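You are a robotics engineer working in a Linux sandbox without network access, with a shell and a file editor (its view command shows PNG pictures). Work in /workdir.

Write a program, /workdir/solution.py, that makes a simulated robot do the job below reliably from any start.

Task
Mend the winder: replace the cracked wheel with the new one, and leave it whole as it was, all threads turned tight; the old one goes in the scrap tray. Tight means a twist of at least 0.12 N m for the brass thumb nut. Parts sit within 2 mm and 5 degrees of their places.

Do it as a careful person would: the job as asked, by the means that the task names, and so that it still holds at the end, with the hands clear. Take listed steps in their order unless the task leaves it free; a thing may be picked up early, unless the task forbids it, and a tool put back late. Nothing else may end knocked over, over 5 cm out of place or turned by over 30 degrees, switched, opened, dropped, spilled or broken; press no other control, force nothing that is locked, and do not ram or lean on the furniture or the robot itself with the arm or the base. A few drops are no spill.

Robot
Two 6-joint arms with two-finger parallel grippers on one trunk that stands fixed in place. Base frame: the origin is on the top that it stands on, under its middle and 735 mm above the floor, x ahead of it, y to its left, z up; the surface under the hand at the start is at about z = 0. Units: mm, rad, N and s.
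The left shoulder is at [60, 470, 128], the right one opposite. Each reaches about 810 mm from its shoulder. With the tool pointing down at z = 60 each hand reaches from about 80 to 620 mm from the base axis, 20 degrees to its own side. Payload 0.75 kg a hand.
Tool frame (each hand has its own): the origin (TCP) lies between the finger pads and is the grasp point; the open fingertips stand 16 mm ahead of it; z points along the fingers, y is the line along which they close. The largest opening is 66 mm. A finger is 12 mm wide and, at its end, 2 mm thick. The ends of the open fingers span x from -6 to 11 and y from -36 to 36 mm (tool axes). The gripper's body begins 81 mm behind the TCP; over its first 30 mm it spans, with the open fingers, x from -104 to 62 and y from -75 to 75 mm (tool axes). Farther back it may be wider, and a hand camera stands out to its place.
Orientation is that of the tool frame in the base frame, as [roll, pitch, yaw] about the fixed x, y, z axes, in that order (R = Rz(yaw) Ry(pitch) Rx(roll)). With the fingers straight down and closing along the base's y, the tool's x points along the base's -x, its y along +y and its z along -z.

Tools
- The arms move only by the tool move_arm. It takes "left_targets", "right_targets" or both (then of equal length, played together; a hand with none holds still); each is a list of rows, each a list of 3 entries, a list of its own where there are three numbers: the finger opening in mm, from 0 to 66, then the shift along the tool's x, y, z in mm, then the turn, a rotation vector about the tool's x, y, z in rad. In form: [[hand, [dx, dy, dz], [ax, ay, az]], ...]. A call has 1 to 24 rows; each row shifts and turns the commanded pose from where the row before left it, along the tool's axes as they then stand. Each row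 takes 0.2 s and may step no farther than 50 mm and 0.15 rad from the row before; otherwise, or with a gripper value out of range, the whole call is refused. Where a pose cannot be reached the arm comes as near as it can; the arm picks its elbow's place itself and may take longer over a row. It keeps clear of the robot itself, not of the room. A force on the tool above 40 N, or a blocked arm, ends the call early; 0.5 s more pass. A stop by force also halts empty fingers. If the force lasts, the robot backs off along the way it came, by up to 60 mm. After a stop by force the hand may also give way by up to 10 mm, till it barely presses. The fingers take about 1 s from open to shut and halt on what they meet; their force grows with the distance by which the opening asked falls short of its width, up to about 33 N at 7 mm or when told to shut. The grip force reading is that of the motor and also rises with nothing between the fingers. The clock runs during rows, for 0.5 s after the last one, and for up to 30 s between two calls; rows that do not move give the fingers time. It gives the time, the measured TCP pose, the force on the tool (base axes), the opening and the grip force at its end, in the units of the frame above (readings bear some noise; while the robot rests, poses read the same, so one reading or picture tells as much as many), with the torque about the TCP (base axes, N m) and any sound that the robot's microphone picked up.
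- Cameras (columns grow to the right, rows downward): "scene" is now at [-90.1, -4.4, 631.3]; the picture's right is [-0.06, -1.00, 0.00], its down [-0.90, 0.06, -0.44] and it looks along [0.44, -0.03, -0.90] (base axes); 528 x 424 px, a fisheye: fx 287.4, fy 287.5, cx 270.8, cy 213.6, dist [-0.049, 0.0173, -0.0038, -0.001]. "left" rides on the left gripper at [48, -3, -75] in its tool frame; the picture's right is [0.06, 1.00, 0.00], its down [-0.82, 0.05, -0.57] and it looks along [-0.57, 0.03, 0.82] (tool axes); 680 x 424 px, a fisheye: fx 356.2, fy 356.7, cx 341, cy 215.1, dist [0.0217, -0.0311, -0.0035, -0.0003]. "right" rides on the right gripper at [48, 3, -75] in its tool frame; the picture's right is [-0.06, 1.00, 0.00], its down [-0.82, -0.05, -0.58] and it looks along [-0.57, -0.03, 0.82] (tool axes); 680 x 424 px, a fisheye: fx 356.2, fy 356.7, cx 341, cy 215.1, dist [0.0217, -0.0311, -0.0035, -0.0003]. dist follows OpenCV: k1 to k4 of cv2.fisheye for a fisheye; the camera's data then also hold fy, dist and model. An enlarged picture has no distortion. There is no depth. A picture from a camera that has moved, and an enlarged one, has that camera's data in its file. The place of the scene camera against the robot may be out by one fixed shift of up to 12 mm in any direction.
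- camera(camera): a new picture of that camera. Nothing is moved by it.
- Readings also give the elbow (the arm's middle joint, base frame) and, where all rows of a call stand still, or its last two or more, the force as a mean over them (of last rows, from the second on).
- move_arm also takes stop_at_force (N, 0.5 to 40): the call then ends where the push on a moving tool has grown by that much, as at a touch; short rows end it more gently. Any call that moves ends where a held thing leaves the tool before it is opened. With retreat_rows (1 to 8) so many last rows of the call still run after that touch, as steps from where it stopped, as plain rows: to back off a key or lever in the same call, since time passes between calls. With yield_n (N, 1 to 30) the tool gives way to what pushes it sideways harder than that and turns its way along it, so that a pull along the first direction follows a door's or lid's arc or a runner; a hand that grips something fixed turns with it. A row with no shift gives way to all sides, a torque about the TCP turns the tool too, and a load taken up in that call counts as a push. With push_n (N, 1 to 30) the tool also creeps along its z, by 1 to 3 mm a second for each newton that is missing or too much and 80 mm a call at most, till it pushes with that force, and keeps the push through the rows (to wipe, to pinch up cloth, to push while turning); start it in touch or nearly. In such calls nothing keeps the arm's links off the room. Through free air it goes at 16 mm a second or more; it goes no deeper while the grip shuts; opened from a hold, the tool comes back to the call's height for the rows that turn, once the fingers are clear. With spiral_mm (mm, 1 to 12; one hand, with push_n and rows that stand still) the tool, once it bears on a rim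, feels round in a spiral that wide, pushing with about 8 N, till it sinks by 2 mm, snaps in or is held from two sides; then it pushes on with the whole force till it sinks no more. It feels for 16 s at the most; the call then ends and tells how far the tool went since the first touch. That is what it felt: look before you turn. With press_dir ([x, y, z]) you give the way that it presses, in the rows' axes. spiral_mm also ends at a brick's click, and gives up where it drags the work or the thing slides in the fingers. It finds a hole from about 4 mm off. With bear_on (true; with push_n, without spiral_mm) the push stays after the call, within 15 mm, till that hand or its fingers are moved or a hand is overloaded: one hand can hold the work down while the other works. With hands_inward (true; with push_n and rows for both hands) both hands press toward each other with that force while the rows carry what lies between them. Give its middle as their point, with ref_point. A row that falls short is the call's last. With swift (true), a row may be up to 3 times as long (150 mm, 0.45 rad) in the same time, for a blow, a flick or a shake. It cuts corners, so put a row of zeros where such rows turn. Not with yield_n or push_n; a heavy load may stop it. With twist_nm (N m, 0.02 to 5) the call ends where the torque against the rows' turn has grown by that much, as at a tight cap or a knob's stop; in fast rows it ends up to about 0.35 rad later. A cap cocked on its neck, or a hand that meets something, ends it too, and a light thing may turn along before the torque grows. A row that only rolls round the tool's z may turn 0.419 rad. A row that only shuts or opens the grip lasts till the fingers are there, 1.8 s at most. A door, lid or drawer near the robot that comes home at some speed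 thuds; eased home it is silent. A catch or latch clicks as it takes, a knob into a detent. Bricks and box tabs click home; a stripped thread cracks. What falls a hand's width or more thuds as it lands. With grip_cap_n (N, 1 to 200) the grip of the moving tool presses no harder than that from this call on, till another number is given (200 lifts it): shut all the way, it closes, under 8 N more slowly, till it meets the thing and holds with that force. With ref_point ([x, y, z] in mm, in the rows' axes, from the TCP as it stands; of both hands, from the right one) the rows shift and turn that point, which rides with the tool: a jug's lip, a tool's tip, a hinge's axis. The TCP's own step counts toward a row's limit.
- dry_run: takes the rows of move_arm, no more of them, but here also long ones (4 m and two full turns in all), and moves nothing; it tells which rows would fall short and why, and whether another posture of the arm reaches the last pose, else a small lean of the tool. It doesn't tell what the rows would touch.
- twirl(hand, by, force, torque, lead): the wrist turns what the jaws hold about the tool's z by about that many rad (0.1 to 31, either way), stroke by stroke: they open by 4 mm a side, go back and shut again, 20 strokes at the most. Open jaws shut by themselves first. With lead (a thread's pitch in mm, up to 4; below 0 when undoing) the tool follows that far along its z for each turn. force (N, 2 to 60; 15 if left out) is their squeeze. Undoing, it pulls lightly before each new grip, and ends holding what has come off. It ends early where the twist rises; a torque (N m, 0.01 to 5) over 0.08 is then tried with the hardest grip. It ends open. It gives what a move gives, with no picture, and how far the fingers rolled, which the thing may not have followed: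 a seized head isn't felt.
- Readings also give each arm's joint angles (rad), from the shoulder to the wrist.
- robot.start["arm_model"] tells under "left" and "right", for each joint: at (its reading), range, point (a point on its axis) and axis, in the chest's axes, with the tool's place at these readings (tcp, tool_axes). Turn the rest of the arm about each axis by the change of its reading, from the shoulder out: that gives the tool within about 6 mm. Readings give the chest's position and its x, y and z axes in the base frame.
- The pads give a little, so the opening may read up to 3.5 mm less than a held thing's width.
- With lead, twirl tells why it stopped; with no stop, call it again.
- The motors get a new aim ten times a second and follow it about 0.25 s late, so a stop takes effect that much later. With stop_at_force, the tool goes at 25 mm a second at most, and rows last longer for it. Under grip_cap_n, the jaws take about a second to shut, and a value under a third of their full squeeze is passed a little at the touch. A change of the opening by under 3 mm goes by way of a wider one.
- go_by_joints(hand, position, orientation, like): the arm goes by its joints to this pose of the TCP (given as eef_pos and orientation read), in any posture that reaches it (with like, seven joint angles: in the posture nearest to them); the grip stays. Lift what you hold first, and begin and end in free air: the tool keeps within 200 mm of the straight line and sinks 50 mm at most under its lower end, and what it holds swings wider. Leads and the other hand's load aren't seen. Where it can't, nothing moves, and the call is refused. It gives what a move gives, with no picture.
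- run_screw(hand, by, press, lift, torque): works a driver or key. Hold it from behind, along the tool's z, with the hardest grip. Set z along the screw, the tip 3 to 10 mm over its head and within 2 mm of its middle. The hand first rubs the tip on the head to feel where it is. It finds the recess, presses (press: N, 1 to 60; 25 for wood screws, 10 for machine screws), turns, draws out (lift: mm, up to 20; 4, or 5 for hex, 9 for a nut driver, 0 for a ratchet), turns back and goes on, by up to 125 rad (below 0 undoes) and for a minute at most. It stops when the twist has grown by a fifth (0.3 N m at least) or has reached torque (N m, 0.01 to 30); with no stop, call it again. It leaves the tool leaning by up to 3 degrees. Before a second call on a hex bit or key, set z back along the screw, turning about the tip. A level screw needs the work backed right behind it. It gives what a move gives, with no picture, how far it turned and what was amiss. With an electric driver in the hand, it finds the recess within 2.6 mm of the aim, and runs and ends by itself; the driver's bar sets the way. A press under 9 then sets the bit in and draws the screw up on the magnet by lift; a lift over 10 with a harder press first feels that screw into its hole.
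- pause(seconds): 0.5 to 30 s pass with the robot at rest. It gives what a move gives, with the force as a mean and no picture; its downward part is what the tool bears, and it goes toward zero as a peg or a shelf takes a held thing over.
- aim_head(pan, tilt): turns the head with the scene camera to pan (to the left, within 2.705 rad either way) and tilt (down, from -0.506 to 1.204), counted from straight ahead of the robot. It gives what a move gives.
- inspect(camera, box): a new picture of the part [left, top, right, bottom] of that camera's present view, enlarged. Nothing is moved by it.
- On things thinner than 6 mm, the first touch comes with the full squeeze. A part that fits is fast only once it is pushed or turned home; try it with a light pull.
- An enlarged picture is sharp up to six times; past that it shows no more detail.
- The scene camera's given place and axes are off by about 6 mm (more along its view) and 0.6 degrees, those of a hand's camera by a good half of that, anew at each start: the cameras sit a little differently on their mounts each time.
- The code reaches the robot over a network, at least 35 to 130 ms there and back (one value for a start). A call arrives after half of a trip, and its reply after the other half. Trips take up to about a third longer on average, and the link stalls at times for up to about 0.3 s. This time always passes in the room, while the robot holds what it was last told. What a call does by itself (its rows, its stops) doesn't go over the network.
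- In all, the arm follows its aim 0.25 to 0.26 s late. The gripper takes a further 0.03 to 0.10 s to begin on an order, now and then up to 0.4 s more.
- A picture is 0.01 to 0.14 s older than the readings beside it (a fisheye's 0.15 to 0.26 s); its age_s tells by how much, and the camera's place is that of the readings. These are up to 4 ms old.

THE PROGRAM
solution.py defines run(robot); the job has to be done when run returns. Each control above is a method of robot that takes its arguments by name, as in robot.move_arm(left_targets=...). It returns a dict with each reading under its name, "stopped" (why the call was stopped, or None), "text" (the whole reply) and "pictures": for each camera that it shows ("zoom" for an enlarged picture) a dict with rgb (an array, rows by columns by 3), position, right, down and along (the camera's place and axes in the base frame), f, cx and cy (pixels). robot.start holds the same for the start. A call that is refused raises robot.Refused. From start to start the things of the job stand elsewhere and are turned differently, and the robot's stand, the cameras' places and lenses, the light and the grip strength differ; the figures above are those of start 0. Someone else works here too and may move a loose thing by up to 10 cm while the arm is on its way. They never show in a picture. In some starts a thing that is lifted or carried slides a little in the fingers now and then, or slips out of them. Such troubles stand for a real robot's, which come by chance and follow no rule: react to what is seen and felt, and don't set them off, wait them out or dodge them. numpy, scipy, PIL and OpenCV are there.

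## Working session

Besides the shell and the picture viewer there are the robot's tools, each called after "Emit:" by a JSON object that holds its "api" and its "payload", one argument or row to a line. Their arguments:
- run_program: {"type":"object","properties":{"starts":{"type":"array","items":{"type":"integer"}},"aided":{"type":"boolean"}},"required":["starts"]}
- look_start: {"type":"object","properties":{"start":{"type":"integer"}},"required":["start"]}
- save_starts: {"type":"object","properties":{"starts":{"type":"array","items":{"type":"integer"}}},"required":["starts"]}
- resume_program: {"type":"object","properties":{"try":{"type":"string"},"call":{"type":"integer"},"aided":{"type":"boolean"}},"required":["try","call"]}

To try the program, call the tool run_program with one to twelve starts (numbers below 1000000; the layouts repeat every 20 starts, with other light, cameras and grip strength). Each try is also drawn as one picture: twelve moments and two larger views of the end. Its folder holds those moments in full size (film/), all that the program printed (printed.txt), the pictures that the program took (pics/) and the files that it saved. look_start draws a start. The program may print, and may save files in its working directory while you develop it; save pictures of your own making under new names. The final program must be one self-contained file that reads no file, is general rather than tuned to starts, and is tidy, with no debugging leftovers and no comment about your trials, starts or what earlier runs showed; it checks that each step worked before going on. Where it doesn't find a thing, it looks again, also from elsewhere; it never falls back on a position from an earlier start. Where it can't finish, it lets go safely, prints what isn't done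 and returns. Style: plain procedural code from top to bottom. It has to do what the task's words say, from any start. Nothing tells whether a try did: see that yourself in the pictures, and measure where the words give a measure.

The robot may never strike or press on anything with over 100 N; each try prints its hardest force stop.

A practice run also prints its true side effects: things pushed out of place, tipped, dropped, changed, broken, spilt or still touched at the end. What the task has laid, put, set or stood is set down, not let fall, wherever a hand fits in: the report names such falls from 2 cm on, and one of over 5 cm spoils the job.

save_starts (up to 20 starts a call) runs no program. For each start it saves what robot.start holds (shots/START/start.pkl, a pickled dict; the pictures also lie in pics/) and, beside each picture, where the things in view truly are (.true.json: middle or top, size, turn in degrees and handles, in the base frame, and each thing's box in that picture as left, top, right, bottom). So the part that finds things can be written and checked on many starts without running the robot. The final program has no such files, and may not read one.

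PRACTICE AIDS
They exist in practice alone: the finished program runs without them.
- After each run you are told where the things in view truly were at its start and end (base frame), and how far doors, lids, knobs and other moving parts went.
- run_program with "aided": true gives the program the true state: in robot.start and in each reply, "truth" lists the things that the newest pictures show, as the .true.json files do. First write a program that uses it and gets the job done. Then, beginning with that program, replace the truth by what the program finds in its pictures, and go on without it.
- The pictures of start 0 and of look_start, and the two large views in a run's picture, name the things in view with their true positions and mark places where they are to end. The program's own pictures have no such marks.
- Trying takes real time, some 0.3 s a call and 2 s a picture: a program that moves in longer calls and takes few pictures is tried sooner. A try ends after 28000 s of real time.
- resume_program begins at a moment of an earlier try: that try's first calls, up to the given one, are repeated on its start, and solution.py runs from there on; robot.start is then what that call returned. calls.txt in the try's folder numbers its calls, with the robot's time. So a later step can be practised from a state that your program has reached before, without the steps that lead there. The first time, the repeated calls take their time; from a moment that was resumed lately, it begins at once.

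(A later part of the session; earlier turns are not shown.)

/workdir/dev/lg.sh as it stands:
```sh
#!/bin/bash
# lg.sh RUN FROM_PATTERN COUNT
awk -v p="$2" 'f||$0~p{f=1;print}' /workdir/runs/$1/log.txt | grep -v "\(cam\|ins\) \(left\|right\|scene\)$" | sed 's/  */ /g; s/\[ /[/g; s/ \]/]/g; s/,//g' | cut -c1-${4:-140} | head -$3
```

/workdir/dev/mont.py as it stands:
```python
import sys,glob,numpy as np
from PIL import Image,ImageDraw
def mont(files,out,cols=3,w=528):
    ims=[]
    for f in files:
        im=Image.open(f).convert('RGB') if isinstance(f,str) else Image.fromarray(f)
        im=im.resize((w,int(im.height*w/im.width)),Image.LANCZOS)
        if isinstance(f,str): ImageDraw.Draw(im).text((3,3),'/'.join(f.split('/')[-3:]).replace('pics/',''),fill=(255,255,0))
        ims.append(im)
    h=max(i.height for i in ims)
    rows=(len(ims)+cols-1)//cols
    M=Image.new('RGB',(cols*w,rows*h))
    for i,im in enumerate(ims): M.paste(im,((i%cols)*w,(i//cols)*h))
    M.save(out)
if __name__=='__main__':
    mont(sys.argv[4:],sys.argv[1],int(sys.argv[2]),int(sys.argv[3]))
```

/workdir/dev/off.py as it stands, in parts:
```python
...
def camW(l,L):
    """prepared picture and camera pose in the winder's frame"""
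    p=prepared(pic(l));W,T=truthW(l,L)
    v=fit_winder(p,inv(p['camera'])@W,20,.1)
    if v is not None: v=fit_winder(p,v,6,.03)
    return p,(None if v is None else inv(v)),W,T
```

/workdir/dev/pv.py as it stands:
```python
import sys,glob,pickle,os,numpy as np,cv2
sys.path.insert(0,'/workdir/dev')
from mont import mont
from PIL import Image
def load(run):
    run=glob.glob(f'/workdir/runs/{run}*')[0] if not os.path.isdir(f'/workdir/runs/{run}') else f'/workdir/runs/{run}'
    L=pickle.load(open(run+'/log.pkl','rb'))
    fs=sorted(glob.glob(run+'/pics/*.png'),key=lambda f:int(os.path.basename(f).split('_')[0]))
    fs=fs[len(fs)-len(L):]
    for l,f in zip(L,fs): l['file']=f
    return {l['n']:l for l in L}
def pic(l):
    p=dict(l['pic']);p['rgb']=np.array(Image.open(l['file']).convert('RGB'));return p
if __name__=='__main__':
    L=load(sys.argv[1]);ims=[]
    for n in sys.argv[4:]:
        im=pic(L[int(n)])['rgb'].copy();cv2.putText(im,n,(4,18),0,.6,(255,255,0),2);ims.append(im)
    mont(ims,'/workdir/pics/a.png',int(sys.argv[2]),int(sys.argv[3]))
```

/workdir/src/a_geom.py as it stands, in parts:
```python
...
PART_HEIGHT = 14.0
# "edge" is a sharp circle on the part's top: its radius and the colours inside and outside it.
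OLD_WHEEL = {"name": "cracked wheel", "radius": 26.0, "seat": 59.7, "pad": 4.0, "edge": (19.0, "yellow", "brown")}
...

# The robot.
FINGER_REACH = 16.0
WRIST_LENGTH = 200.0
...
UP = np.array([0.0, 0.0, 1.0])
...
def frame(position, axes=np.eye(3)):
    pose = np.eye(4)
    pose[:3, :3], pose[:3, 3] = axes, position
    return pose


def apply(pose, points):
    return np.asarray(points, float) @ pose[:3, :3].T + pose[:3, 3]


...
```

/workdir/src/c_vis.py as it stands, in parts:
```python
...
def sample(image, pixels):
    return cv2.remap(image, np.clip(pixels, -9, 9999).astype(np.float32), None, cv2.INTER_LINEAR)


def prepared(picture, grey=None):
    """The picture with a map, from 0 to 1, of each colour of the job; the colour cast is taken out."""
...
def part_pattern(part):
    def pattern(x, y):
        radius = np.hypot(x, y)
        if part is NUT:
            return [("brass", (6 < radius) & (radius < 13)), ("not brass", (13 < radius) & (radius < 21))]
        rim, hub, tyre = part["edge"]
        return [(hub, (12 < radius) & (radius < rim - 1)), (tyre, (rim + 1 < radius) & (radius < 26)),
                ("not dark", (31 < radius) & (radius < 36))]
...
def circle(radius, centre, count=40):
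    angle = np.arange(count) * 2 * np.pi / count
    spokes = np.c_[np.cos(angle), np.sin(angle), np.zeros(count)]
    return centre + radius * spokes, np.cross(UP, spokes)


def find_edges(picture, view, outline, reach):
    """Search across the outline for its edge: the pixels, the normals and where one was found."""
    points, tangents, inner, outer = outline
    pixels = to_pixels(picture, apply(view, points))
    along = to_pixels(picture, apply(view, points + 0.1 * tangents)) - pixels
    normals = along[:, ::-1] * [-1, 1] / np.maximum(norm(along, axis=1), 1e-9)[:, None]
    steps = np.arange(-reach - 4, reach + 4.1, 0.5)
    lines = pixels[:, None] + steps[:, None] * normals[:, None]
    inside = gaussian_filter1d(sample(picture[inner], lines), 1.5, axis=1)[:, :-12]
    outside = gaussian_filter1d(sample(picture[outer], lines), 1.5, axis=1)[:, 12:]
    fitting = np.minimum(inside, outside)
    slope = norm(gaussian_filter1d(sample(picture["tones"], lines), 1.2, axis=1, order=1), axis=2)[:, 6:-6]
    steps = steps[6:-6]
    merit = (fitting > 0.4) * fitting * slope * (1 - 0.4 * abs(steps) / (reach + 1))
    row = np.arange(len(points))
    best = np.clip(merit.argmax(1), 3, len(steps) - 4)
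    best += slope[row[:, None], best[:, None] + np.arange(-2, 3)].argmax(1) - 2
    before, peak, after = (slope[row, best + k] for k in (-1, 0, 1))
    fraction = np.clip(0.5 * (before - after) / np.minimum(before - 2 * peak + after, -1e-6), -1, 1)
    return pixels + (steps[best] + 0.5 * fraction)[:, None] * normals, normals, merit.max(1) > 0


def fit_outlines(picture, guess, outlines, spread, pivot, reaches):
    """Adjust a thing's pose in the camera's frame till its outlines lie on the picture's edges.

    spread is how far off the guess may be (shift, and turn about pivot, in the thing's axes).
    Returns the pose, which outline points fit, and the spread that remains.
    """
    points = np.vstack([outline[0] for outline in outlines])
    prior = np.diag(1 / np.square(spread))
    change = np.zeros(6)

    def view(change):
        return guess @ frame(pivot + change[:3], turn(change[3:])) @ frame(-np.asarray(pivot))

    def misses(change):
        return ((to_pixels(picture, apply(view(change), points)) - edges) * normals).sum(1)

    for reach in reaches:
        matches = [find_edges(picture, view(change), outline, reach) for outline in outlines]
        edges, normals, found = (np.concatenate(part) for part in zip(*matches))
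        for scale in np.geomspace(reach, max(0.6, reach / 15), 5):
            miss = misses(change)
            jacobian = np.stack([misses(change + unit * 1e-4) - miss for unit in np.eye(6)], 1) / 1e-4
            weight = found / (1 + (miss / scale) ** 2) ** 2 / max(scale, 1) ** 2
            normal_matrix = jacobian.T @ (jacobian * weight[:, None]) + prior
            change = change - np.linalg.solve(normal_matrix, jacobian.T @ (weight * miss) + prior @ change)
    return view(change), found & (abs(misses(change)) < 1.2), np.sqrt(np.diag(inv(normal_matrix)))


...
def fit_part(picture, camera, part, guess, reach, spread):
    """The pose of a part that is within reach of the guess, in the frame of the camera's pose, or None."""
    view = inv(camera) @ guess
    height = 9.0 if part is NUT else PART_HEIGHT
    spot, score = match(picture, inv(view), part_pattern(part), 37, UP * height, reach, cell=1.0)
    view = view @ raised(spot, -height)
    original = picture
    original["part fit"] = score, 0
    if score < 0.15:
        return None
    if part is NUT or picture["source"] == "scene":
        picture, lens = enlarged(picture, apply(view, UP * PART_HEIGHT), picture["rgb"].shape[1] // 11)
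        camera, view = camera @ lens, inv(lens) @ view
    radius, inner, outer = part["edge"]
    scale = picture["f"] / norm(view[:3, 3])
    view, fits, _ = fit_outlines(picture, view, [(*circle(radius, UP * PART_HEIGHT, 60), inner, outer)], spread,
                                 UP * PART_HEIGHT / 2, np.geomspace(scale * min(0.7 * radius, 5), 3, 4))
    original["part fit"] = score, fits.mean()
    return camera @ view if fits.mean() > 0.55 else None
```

View /workdir/pics/a.png

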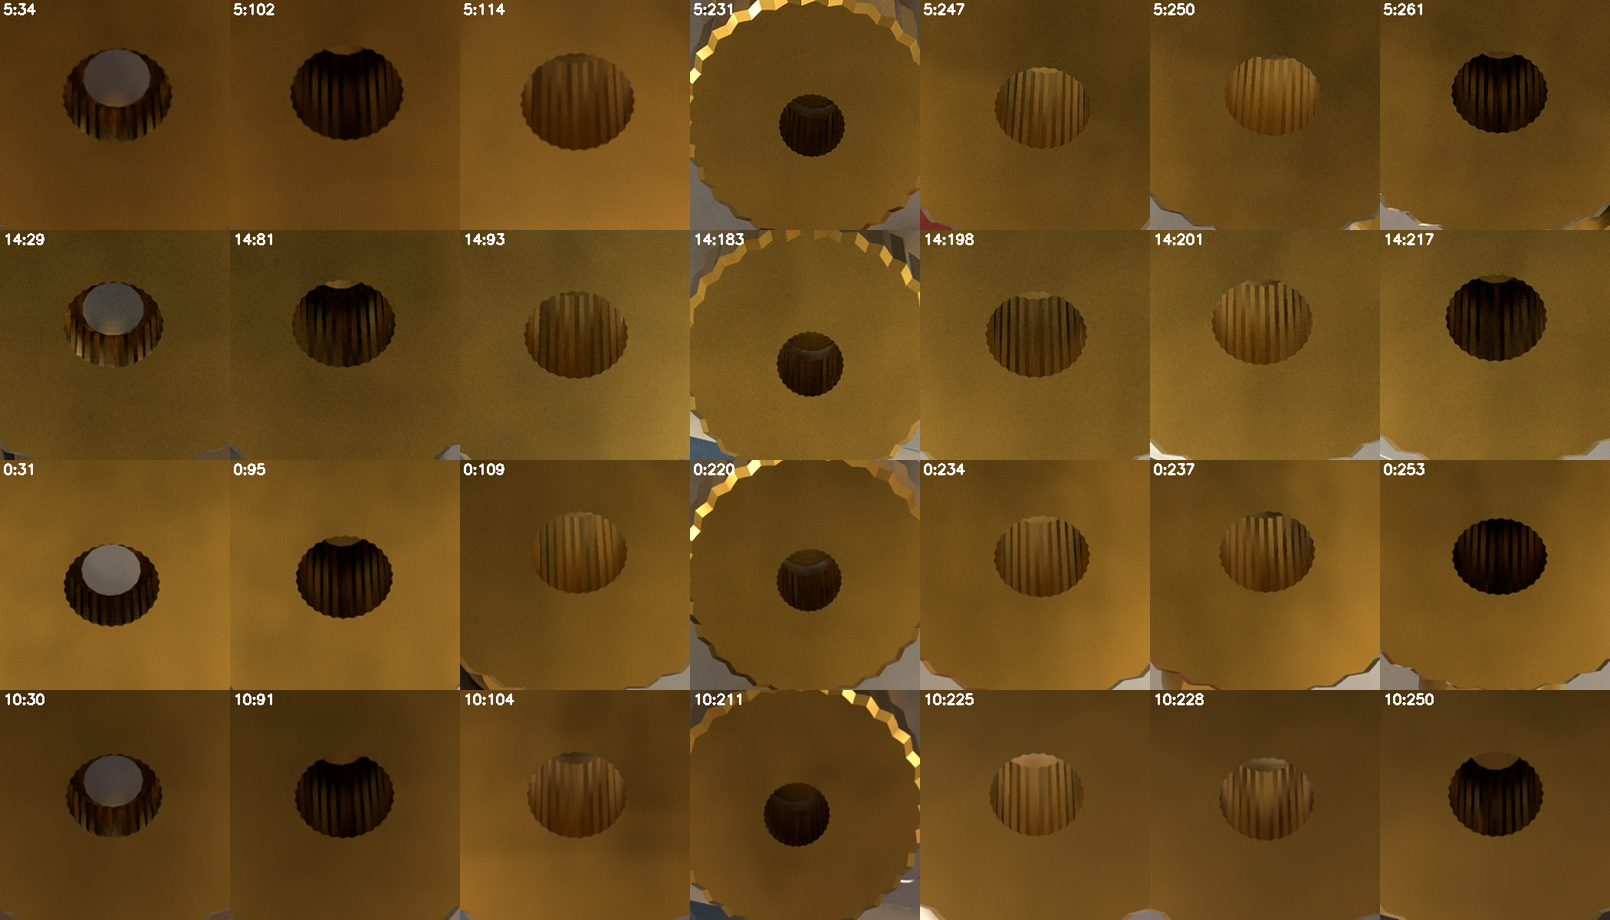

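```bash
cd /workdir && python - <<'E'
a=open('src/a_geom.py').read()
i=a.index('# "edge" is');j=a.index('\n# The robot.')
a=a[:i]+'''# "edges" are the circles on a part's top: the radius, and what shows inside and outside of it.
OLD_WHEEL = {"name": "cracked wheel", "radius": 26.0, "seat": 59.7, "pad": 4.0, "edges": [(19.0, "yellow", "brown")]}
NEW_WHEEL = {"name": "new wheel", "radius": 26.0, "seat": 59.7, "pad": 4.0, "edges": [(19.0, "pale", "dark")]}
NUT = {"name": "brass thumb nut", "radius": 13.0, "seat": 73.7, "pad": 0.5,
       "edges": [(3.15, "rough", "smooth"), (11.7, "smooth", "rough")]}
'''+a[j:]
open('src/a_geom.py','w').write(a)
c=open('src/c_vis.py').read()
c=c.replace('rim, hub, tyre = part["edge"]','rim, hub, tyre = part["edges"][0]')
c=c.replace('''    inside = gaussian_filter1d(sample(picture[inner], lines), 1.5, axis=1)[:, :-12]
    outside = gaussian_filter1d(sample(picture[outer], lines), 1.5, axis=1)[:, 12:]
    fitting = np.minimum(inside, outside)
    slope = norm(gaussian_filter1d(sample(picture["tones"], lines), 1.2, axis=1, order=1), axis=2)[:, 6:-6]
''','''    slope = norm(gaussian_filter1d(sample(picture["tones"], lines), 1.2, axis=1, order=1), axis=2)[:, 6:-6]
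    if "smooth" in (inner, outer):
        way = 1 if inner == "smooth" else -1
        rough = np.maximum.accumulate(slope[:, ::way] > KK * np.median(slope[:, ::way][:, :8]), axis=1)
        fitting = (rough & (rough.cumsum(1) < 7))[:, ::way]
    else:
        fitting = np.minimum(gaussian_filter1d(sample(picture[inner], lines), 1.5, axis=1)[:, :-12],
                             gaussian_filter1d(sample(picture[outer], lines), 1.5, axis=1)[:, 12:])
''')
c=c.replace("def fit_outlines(picture, guess, outlines, spread, pivot, reaches):","def fit_outlines(picture, guess, outlines, spread, pivot, reaches, grain=0.6):")
c=c.replace("max(0.6, reach / 15)","max(grain, reach / 15)").replace("(abs(misses(change)) < 1.2)","(abs(misses(change)) < 2 * grain)")
i=c.index('    radius, inner, outer = part["edge"]');j=c.index('    original["part fit"] = score, fits.mean()')
c=c[:i]+'''    scale = picture["f"] / norm(view[:3, 3])
    outlines = [(*circle(radius, UP * PART_HEIGHT, 151), inner, outer) for radius, inner, outer in part["edges"]]
    if part is NUT:
        reaches, grain = scale * np.array([2.5, 1.5, 1.0]), max(0.25 * scale, 0.6)
    else:
        reaches, grain = np.geomspace(5 * scale, 3, 4), 0.6
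    view, fits, _ = fit_outlines(picture, view, outlines, spread, UP * PART_HEIGHT / 2, reaches, grain)
'''+c[j:]+'KK=4\n'
open('src/c_vis.py','w').write(c)
E
cat >> dev/off.py <<'E'
class Replay:
    def __init__(s,l): s.l=l
    def inspect(s,**k): return {'pictures':{'zoom':pic(s.l)}}
E
cat > /tmp/t5.py <<'E'
sys=__import__('sys');sys.path.insert(0,'/workdir/dev')
from off import *
if not os.path.exists('/tmp/nutset.pkl'):
    D=[]
    for run in('013_start5','013_start14','013_start0','013_start10','013_start16','013_start19'):
        L=load(run);Z=[n for n in L if L[n]['zoom'] and L[n]['cam']!='scene']
        for i in(0,3,7,8,9,10,12,14,15,16,18):
            if i>=len(Z):continue
            n=Z[i];p,cam,W,T=camW(L[n-1],L)
            if cam is not None: D.append((run,i,L[n-1],L[n],cam,apply(inv(W),T['brass thumb nut']['centre'])-UP*7))
    pickle.dump(D,open('/tmp/nutset.pkl','wb'))
D=pickle.load(open('/tmp/nutset.pkl','rb'))
core.KK=float(sys.argv[1])
R={}
for run,i,l,z,cam,pt in D:
    p=dict(prepared(pic(l)),robot=Replay(z),source=l['cam'])
    P=fit_part(p,cam,NUT,frame(pt),8,[3,3,3,.05,.05,1e-3])
    R.setdefault(i,[]).append('%.2f '%p['part fit'][1]+('None' if P is None else '%5.1f%5.1f%5.1f|%4.1f %4.1f'%(*(P[:3,3]-pt*[i in(10,12,14,15,16),i in(10,12,14,15,16),1]),*np.degrees(P[:2,2]))))
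for i in sorted(R): print('%2d'%i,' || '.join(R[i]))
E
python /tmp/t5.py 4
```

```text
 0 0.96  -0.6  0.4  1.7| 0.4  0.1 || 0.93  -1.1  0.1  2.0| 0.0  0.1 || 0.97   0.1  1.0  2.1|-0.1  0.2 || 0.98  -0.8 -0.2  2.1| 0.1  0.6 || 0.97   0.1  0.0  1.7| 0.0 -0.2 || 0.92  -1.1  0.1  2.1| 0.0  0.1
 3 0.97  -0.5  0.2  1.9| 0.2  0.0 || 0.95  -0.7  0.1  1.9|-0.3  0.1 || 0.96   0.2  0.6  2.0|-0.1  0.2 || 0.97  -0.7  0.0  2.5|-0.1  0.5 || 0.96  -0.3  0.2  1.4|-0.3  0.1 || 0.94  -1.1 -0.0  2.5| 0.0 -0.0
 7 0.95  -0.8  0.3  2.1| 0.3 -0.1 || 0.95  -0.9  0.1  2.5|-0.1 -0.0 || 0.97   0.2  0.7  2.4|-0.1  0.2 || 0.98  -0.7  0.1  2.8|-0.2  0.5 || 0.97   0.3  0.1  2.1|-0.2  0.0 || 0.94  -1.1 -0.0  2.5| 0.2  0.1
 8 0.96  -0.3  0.9  1.5|-0.8  0.3 || 0.95  -0.4  0.4  2.0|-0.1 -0.7 || 0.99   0.7 -0.1  2.3|-0.5 -0.7 || 0.95  -1.0  1.4  1.8|-0.7 -0.6 || 0.96   0.2  0.6  1.9| 0.4 -0.3
 9 0.97  -0.9  1.0  1.7|-1.0 -0.0 || 0.97   0.3  0.5  2.0|-0.3 -0.7 || 0.96   0.3  0.1  2.4|-0.1 -0.5 || 0.96  -0.3  1.6  2.0|-0.8 -0.6 || 0.96   0.6  0.4  2.1| 0.3 -0.3
10 0.95   1.4 -0.5  2.2|-0.7  0.1 || 0.96   0.5 -0.2  3.0|-1.6  0.2 || 0.98   0.7  0.6  2.8|-1.0  0.0 || 0.94   1.0 -0.4  2.9|-0.1  0.2
12 0.96   0.6  0.2  3.4|-0.2 -0.1 || 0.95   0.8  0.2  3.5| 0.2  0.3 || 1.00   0.0  0.4  3.1| 0.2  0.3
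14 0.96  -1.6 -2.3 -7.1| 1.1 -8.1 || 0.94   1.1  0.6  2.4|-0.0  0.3 || 0.98   0.4  0.4  2.6|-0.2  0.3
15 0.97   0.7 -1.0  2.2| 2.6 -0.5 || 0.96  -1.2 -0.1  2.4|-1.2  1.6 || 0.97   0.4  1.2  3.0| 3.4  0.8 || 0.96  -0.7 -0.3  1.9|-1.3 -0.6
16 0.97   0.9  0.1  2.5|-0.0  1.4 || 0.94  -0.2  0.2  3.1|-0.0 -0.3 || 0.96   0.8  0.1  3.0|-0.6 -0.3 || 0.96  -1.4  1.4  2.1| 0.5 -0.1
18 0.95   0.2 -0.2  2.1|-0.2  0.4 || 0.95  -0.3  0.6  1.9| 0.0 -0.2 || 0.95   1.0  0.1  2.0|-0.3  0.5 || 0.93  -0.4  1.5  1.7|-0.5  0.9
```

```bash
cd /workdir && sed -i 's/(3.15, "rough", "smooth"), (11.7,/(3.2, "rough", "smooth"), (12.0,/' src/a_geom.py && python /tmp/t5.py 5 | cut -c1-140; dev/lg.sh 013_start5 '#228 ' 18
```

```text
 0 0.98   0.4  0.3 -0.0| 0.5  0.0 || 0.97   0.0  0.3  0.1| 0.1  0.2 || 0.98  -0.2 -0.2  0.1|-0.1  0.1 || 1.00   0.0  0.7  0.1| 0.1  0.6 || 1
 3 0.99   0.6  0.1  0.1| 0.2 -0.0 || 0.97   0.4  0.3  0.1|-0.3  0.0 || 0.98  -0.0 -0.6  0.1|-0.2  0.2 || 0.99   0.1  0.8  0.5|-0.1  0.5 || 0
 7 0.97   0.3  0.3  0.4| 0.3 -0.1 || 0.99   0.1  0.3  0.7| 0.1 -0.0 || 0.98  -0.1 -0.5  0.5|-0.1  0.2 || 0.98   0.0  0.9  0.8|-0.1  0.5 || 0
 8 1.00  -0.1 -0.0 -0.0|-0.7  0.1 || 0.99   0.1 -0.6  0.2|-0.1 -0.8 || 0.99  -0.5 -0.1  0.3|-0.5 -0.7 || 0.99  -0.1  0.9  0.0|-0.5 -0.8 || 0
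 9 0.99  -0.7 -0.1  0.0|-0.9 -0.1 || 0.99   0.7 -0.5  0.3|-0.1 -0.7 || 0.99  -0.8  0.1  0.6|-0.2 -0.5 || 0.99   0.6  1.1  0.2|-0.6 -0.8 || 0
10 1.00   0.4 -0.7  0.5|-0.7  0.0 || 0.97  -0.5 -0.5  1.3|-1.8  0.2 || 0.99  -0.2  0.3  0.9|-1.2 -0.0 || 0.95  -0.0 -0.7  1.1|-0.2  0.2
12 0.98   1.6  0.4  0.5| 0.0 -0.1 || 0.96  -0.2  0.0  0.6|-0.1  0.1 || 1.00  -0.9  0.1  0.2| 0.0  0.4
14 0.99  -0.6 -1.8 -9.0| 1.2 -8.2 || 0.96   0.1  0.3  0.5|-0.1  0.3 || 1.00  -0.7  0.1  0.6|-0.3  0.3
15 0.99  -0.4 -0.4  0.4| 2.4 -0.4 || 0.99  -0.6 -1.1  0.6|-1.2  1.5 || 0.99  -0.9  1.1  1.1| 3.2  0.8 || 0.97   0.2 -0.7 -0.0|-1.1 -0.8
16 0.97  -0.2  0.6  0.6|-0.1  1.3 || 0.98   0.3 -0.7  1.4| 0.0 -0.5 || 0.97  -0.3  0.0  1.1|-0.7 -0.3 || 0.96  -0.5  0.9  0.1| 0.6 -0.2
18 0.99  -0.9  0.2  0.1|-0.2  0.4 || 0.98   0.2 -0.3  0.1| 0.1 -0.3 || 0.96  -0.4  0.1  0.1|-0.3  0.6 || 0.96   0.3  1.0 -0.2|-0.2  0.9
see brass thumb nut [0.92 1.] [232.11 35.34 58.42] [-0.29 0.55]
 #229 278.00 1r g40 [2.5 -1.1 7.3] L [235.3 45.2 124.6] F [4.0 -7.4 -0.2] Tz 0.08 w 40.20 0.00 
 loc 96 [0.2 0.2 0.2] tcp [-60.1 -18.2 124.] tilt [-0. 0.3] yaw -171 jump [0.1 -0.2 0.1]
see brass thumb nut [0.88 1.] [232.13 35.18 58.98] [-0.01 0.08]
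 #232 280.50 7r g40 [1. 1.5 37.] L [232.5 45.4 97.2] F [1.0 1.0 1.3] Tz -0.07 w 40.20 0.00 
 loc 74 [0.2 0.2 0.2] tcp [-60.9 -21.3 96.6] tilt [0.2 -0.1] yaw -171 jump [-0.1 -0.1 0.1]
see brass thumb nut [0.87 1.] [231.77 35.54 58.5] [-0.03 -0.05]
 #235 283.10 7r g40 [-1. 5.2 17.7] L [233.7 44.6 79.7] F [0.8 -0.5 2.9] Tz 0.05 w 40.20 0.10 
 #236 283.90 1r g40 [0.4 -0.3 -4.4] L [233.0 46.1 79.6] F [-1.5 1.2 0.0] Tz 0.01 w 40.20 0.00 
 #237 284.70 1r g40 [-0.9 0.7 -0.1] L [234.8 46.0 79.6] F [1.3 -1.4 0.0] Tz -0.02 w 40.20 0.00 
see brass thumb nut [0.88 1.] [231.68 35.37 57.78] [0.19 0.27]
 #240 286.20 2r g40 [1.4 0.2 6.3] L [232.3 45.5 77.4] F [0.0 -1.3 1.6] Tz 0.03 w 40.20 0.00 
 #241 287.10 1r g40 [-1.4 1. -3.1] L [234.1 45.7 77.3] F [-0.5 0.6 0.6] Tz 0.02 w 40.20 0.10 
 #242 288.90 1r g17 [0. 0. 0.] L [234.8 45.7 76.9] F [-0.7 -0.8 2.4] Tz 0.04 w 24.80 33.20 
CHECKPOINT 242 nut held left
 #243 290.90 7r g17 [-0.6 -3.9 -58.9] L [233.7 47.1 123.4] F [0.4 -0.2 -3.6] Tz 0.07 w 24.80 32.70 
 #244 296.40 24r g17 [-26.1 -39.5 0.7] L [264.5 -3.5 132.8] F [-4.3 8.6 -2.5] Tz -0.07 w 24.80 32.20 
 #245 298.10 5r g17 [3.3 -3.9 -0.1] L [267.9 -8.1 132.7] F [-4.3 8.8 -3.3] Tz -0.07 w 24.80 32.80 
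```

```bash
cd /workdir && sed -i 's/KK \* np/5 * np/; /^KK=4/d' src/c_vis.py; dev/lg.sh 013_start16 '^plan' 28 | grep -v "r g"; dev/lg.sh 013_start19 '#14[5-9] ' 8; grep -h "loc\|LOC" runs/013_*/log.txt | awk '{print ($1=="LOC")?$3:$2}' | sort -n | head -40 | tr '\n' ' '; python dev/pv.py 013_start16 2 600 129 131; cp pics/a.png /tmp/a1.png; python dev/pv.py 013_start19 3 400 148 149 150; python dev/mont.py pics/a.png 1 1200 /tmp/a1.png pics/a.png
```

```text
plan 0.74 ('right' 0.3 array([-117.32 -95.53]))
 loc 107 [0.6 0.3 0.4] tcp [2.9 -10.4 156.6] tilt [-14.3 5.8] yaw -25 jump [-7. 3.7 0.7]
 loc 62 [0.5 0.3 0.5] tcp [-1.3 -2.4 112.] tilt [-15.4 6.] yaw -21 jump [-0.9 -0.6 1.]
 loc 58 [0.6 0.3 0.5] tcp [0.8 0.4 92.] tilt [-15.2 5.8] yaw -21 jump [0.1 -0. 0.4]
 #129 cam right bench(367 63 51 -96 0) brass(342 125 62 -113 0) cracked(359 68 70 -97 1)
 loc 57 [0.6 0.3 0.5] tcp [-0.7 0.5 78.8] tilt [-15.2 5.8] yaw -21 jump [1. 0.4 0.1]
held [0.55 1.] [5.07 -0.12 13.7] [-18.39 0.2]
 #131 cam right cracked(359 68 80 -97 2)
 LOC FAIL 38 [0.6 0.3 0.6] tcp [-0.3 0.2 89.] tilt [-17.1 6.4] yaw -21 jump [0. 0. 0.]
Traceback (most recent call last):
 File "solution.py" line 875 in run
 try: _run(_Spy(robot))
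 ~~~~^^^^^^^^^^^^^
 File "solution.py" line 792 in run
 move_to(armcarrying_pose(armseat+UP*hy0)4);see_held(armlocate_hand(jobarm)OLD_WHEEL)
 ~~~~~~~~^^^^^^^^^^^^^^^^^^^^^^^^^^^^^^^^^^^^
 File "solution.py" line 597 in see_held
 held = fit_part(picture arm["mount"] part arm["held"] 10 [3 1 3 0.01 0.1 1e-3])
 File "solution.py" line 495 in fit_part
 spot score = match(picture inv(view) part_pattern(part) 37 UP * height reach cell=1.0)
survey 0.61 0.62 [238.03 -15.98] -85.77 [237. -222.] 384.49
find cracked wheel 0.84 [235.24 -223.11 10.] [0.8 1.] [234.47 -223.59 10.29]
find new wheel 0.55 [499.7 -67.16 6.] [0.38 0.37] None
Traceback (most recent call last):
 File "solution.py" line 875 in run
 try: _run(_Spy(robot))
```

View /workdir/pics/a.png

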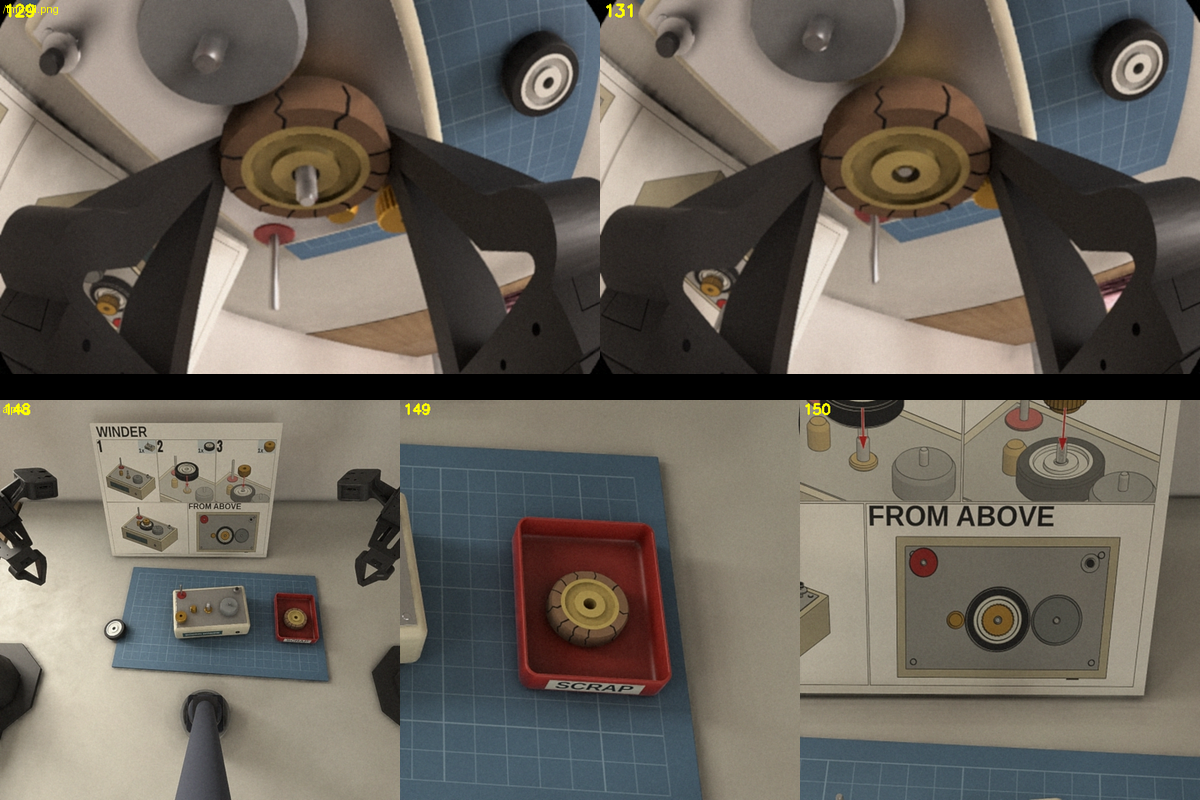

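```bash
cd /workdir && for s in 10 0; do dev/lg.sh 013_start$s CHECKPOINT 300 130 | grep "part at\|held\|13r g17\|bench" | head -24; done; grep -c . runs/013_start14/log.txt; python - <<'E'
import json
for s in range(20):
    T={t['name']:t for t in json.load(open(f'/workdir/shots/{s}/pics/000_scene.true.json'))['things']}
    if 'new wheel' in T and T['new wheel']['tilt']: print(s,T['new wheel'])
E
```

```text
CHECKPOINT 220 nut held right
held [0.94 0.72] [0.6 0.17 19.91] [1.11 -0.38]
 part at [2.26 -2.25 113.5] [-1.89 0.02]
held [0.93 0.73] [0.63 0.2 19.87] [0.8 -0.39]
 part at [-0.27 0.95 90.59] [0.04 -0.05]
held [0.94 1.] [0.43 0.17 20.1] [2.05 -0.35]
 part at [-0.72 1.24 82.13] [-0.33 1.32]
 #249 cam right bench(300 -51 51 -128 0) new(296 -42 66 166 0) brass(296 -42 87 5 0) winder(315 -61 3 -88 0) folded(190 695 31 -89
held [0.94 0.98] [0.71 0.17 20.08] [2.94 -0.32]
 part at [-0.53 1.21 81.97] [-0.53 1.48]
 #265 cam right bench(298 -50 51 -127 0) new(294 -41 66 167 0) brass(295 -41 87 6 0) cracked(325 -234 17 -130 0) folded(190 695 31
held [0.95 0.93] [1.23 0.19 19.49] [3.12 -0.35]
 part at [-0.56 1.29 82.08] [-0.33 0.86]
 #276 cam right bench(297 -49 51 -126 0) new(293 -40 66 167 0) brass(294 -41 87 7 0) cracked(324 -234 17 -130 0) scrap(327 -236 18
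held [0.94 0.98] [1.68 0.24 19.04] [2.73 -0.37]
 part at [-0.87 1.42 82.36] [0.21 0.47]
 #294 cam right bench(291 -47 51 -123 0) new(287 -38 66 170 0) brass(287 -39 87 10 0) winder(314 -61 3 -88 0) folded(190 695 31 -8
held [0.94 0.67] [1.75 0.23 19.4] [3.63 -0.39]
 part at [-0.12 1.04 81.42] [-1.37 0.5]
held [0.95 1.] [2.49 0.2 17.83] [4.04 -0.41]
 part at [-0.65 1.22 82.42] [-0.52 1.06]
 #324 cam right bench(290 -47 51 -123 0) new(286 -39 66 171 0) brass(286 -39 87 10 0) folded(190 695 31 -89 0) folded(200 699 10 -
held [0.95 1.] [3.01 0.24 17.09] [4.61 -0.31]
 part at [-0.55 1.44 82.56] [-0.56 0.05]
CHECKPOINT 229 nut held left
held [0.93 0.87] [-0.08 0.22 18.66] [0.38 -0.09]
 part at [-1.71 3.1 112.43] [3.86 0.92]
held [0.91 0.6] [0.31 0.27 19.62] [-4.6 -0.05]
 part at [1.54 -1.56 88.48] [-4.82 -0.07]
held [0.87 1.] [0.27 0.22 19.22] [-4.14 -0.3]
 part at [1.01 0.32 81.99] [-0.12 -0.34]
 #252 cam left bench(283 27 51 -97 0) new(276 33 66 64 0) brass(275 33 87 23 0)
held [0.87 1.] [0.47 0.26 19.13] [-4.72 -0.61]
 part at [1.02 0.33 82.03] [-0.34 -0.18]
 #259 cam left bench(282 28 51 -97 0) new(275 34 66 64 0) brass(275 34 87 23 0)
 #260 ins left bench(282 29 51 -97 0)
held [0.88 1.] [0.44 0.33 19.2] [-5.14 -0.79]
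 part at [0.83 0.16 81.92] [-0.28 -0.1]
held [0.87 1.] [0.6 0.33 19.14] [-5.18 -0.92]
 part at [1.01 0.08 81.88] [-0.27 -0.13]
held [0.87 0.82] [1.16 0.35 18.19] [-4.49 -0.86]
 part at [0.07 0.15 81.15] [1.26 -0.4]
held [0.85 0.77] [2.29 0.29 15.71] [-4.55 -0.85]
 part at [-0.04 0.13 81.05] [1.44 -0.57]
held [0.86 0.83] [3.16 0.26 13.42] [-4.87 -0.82]
 part at [0.09 0.27 81.1] [1.27 -0.47]
held [0.85 0.77] [3.39 0.19 10.99] [-4.94 -0.82]
 part at [-0.01 0.23 80.96] [1.5 -0.32]
530
19 {'name': 'new wheel', 'centre': [198.0, 214.0, 12.0], 'size': [52.0, 52.0, 14.0], 'yaw': 170.0, 'tilt': 11, 'foot_top_z': [-1.0, 24.0], 'box': [157, 197, 177, 217]}
```

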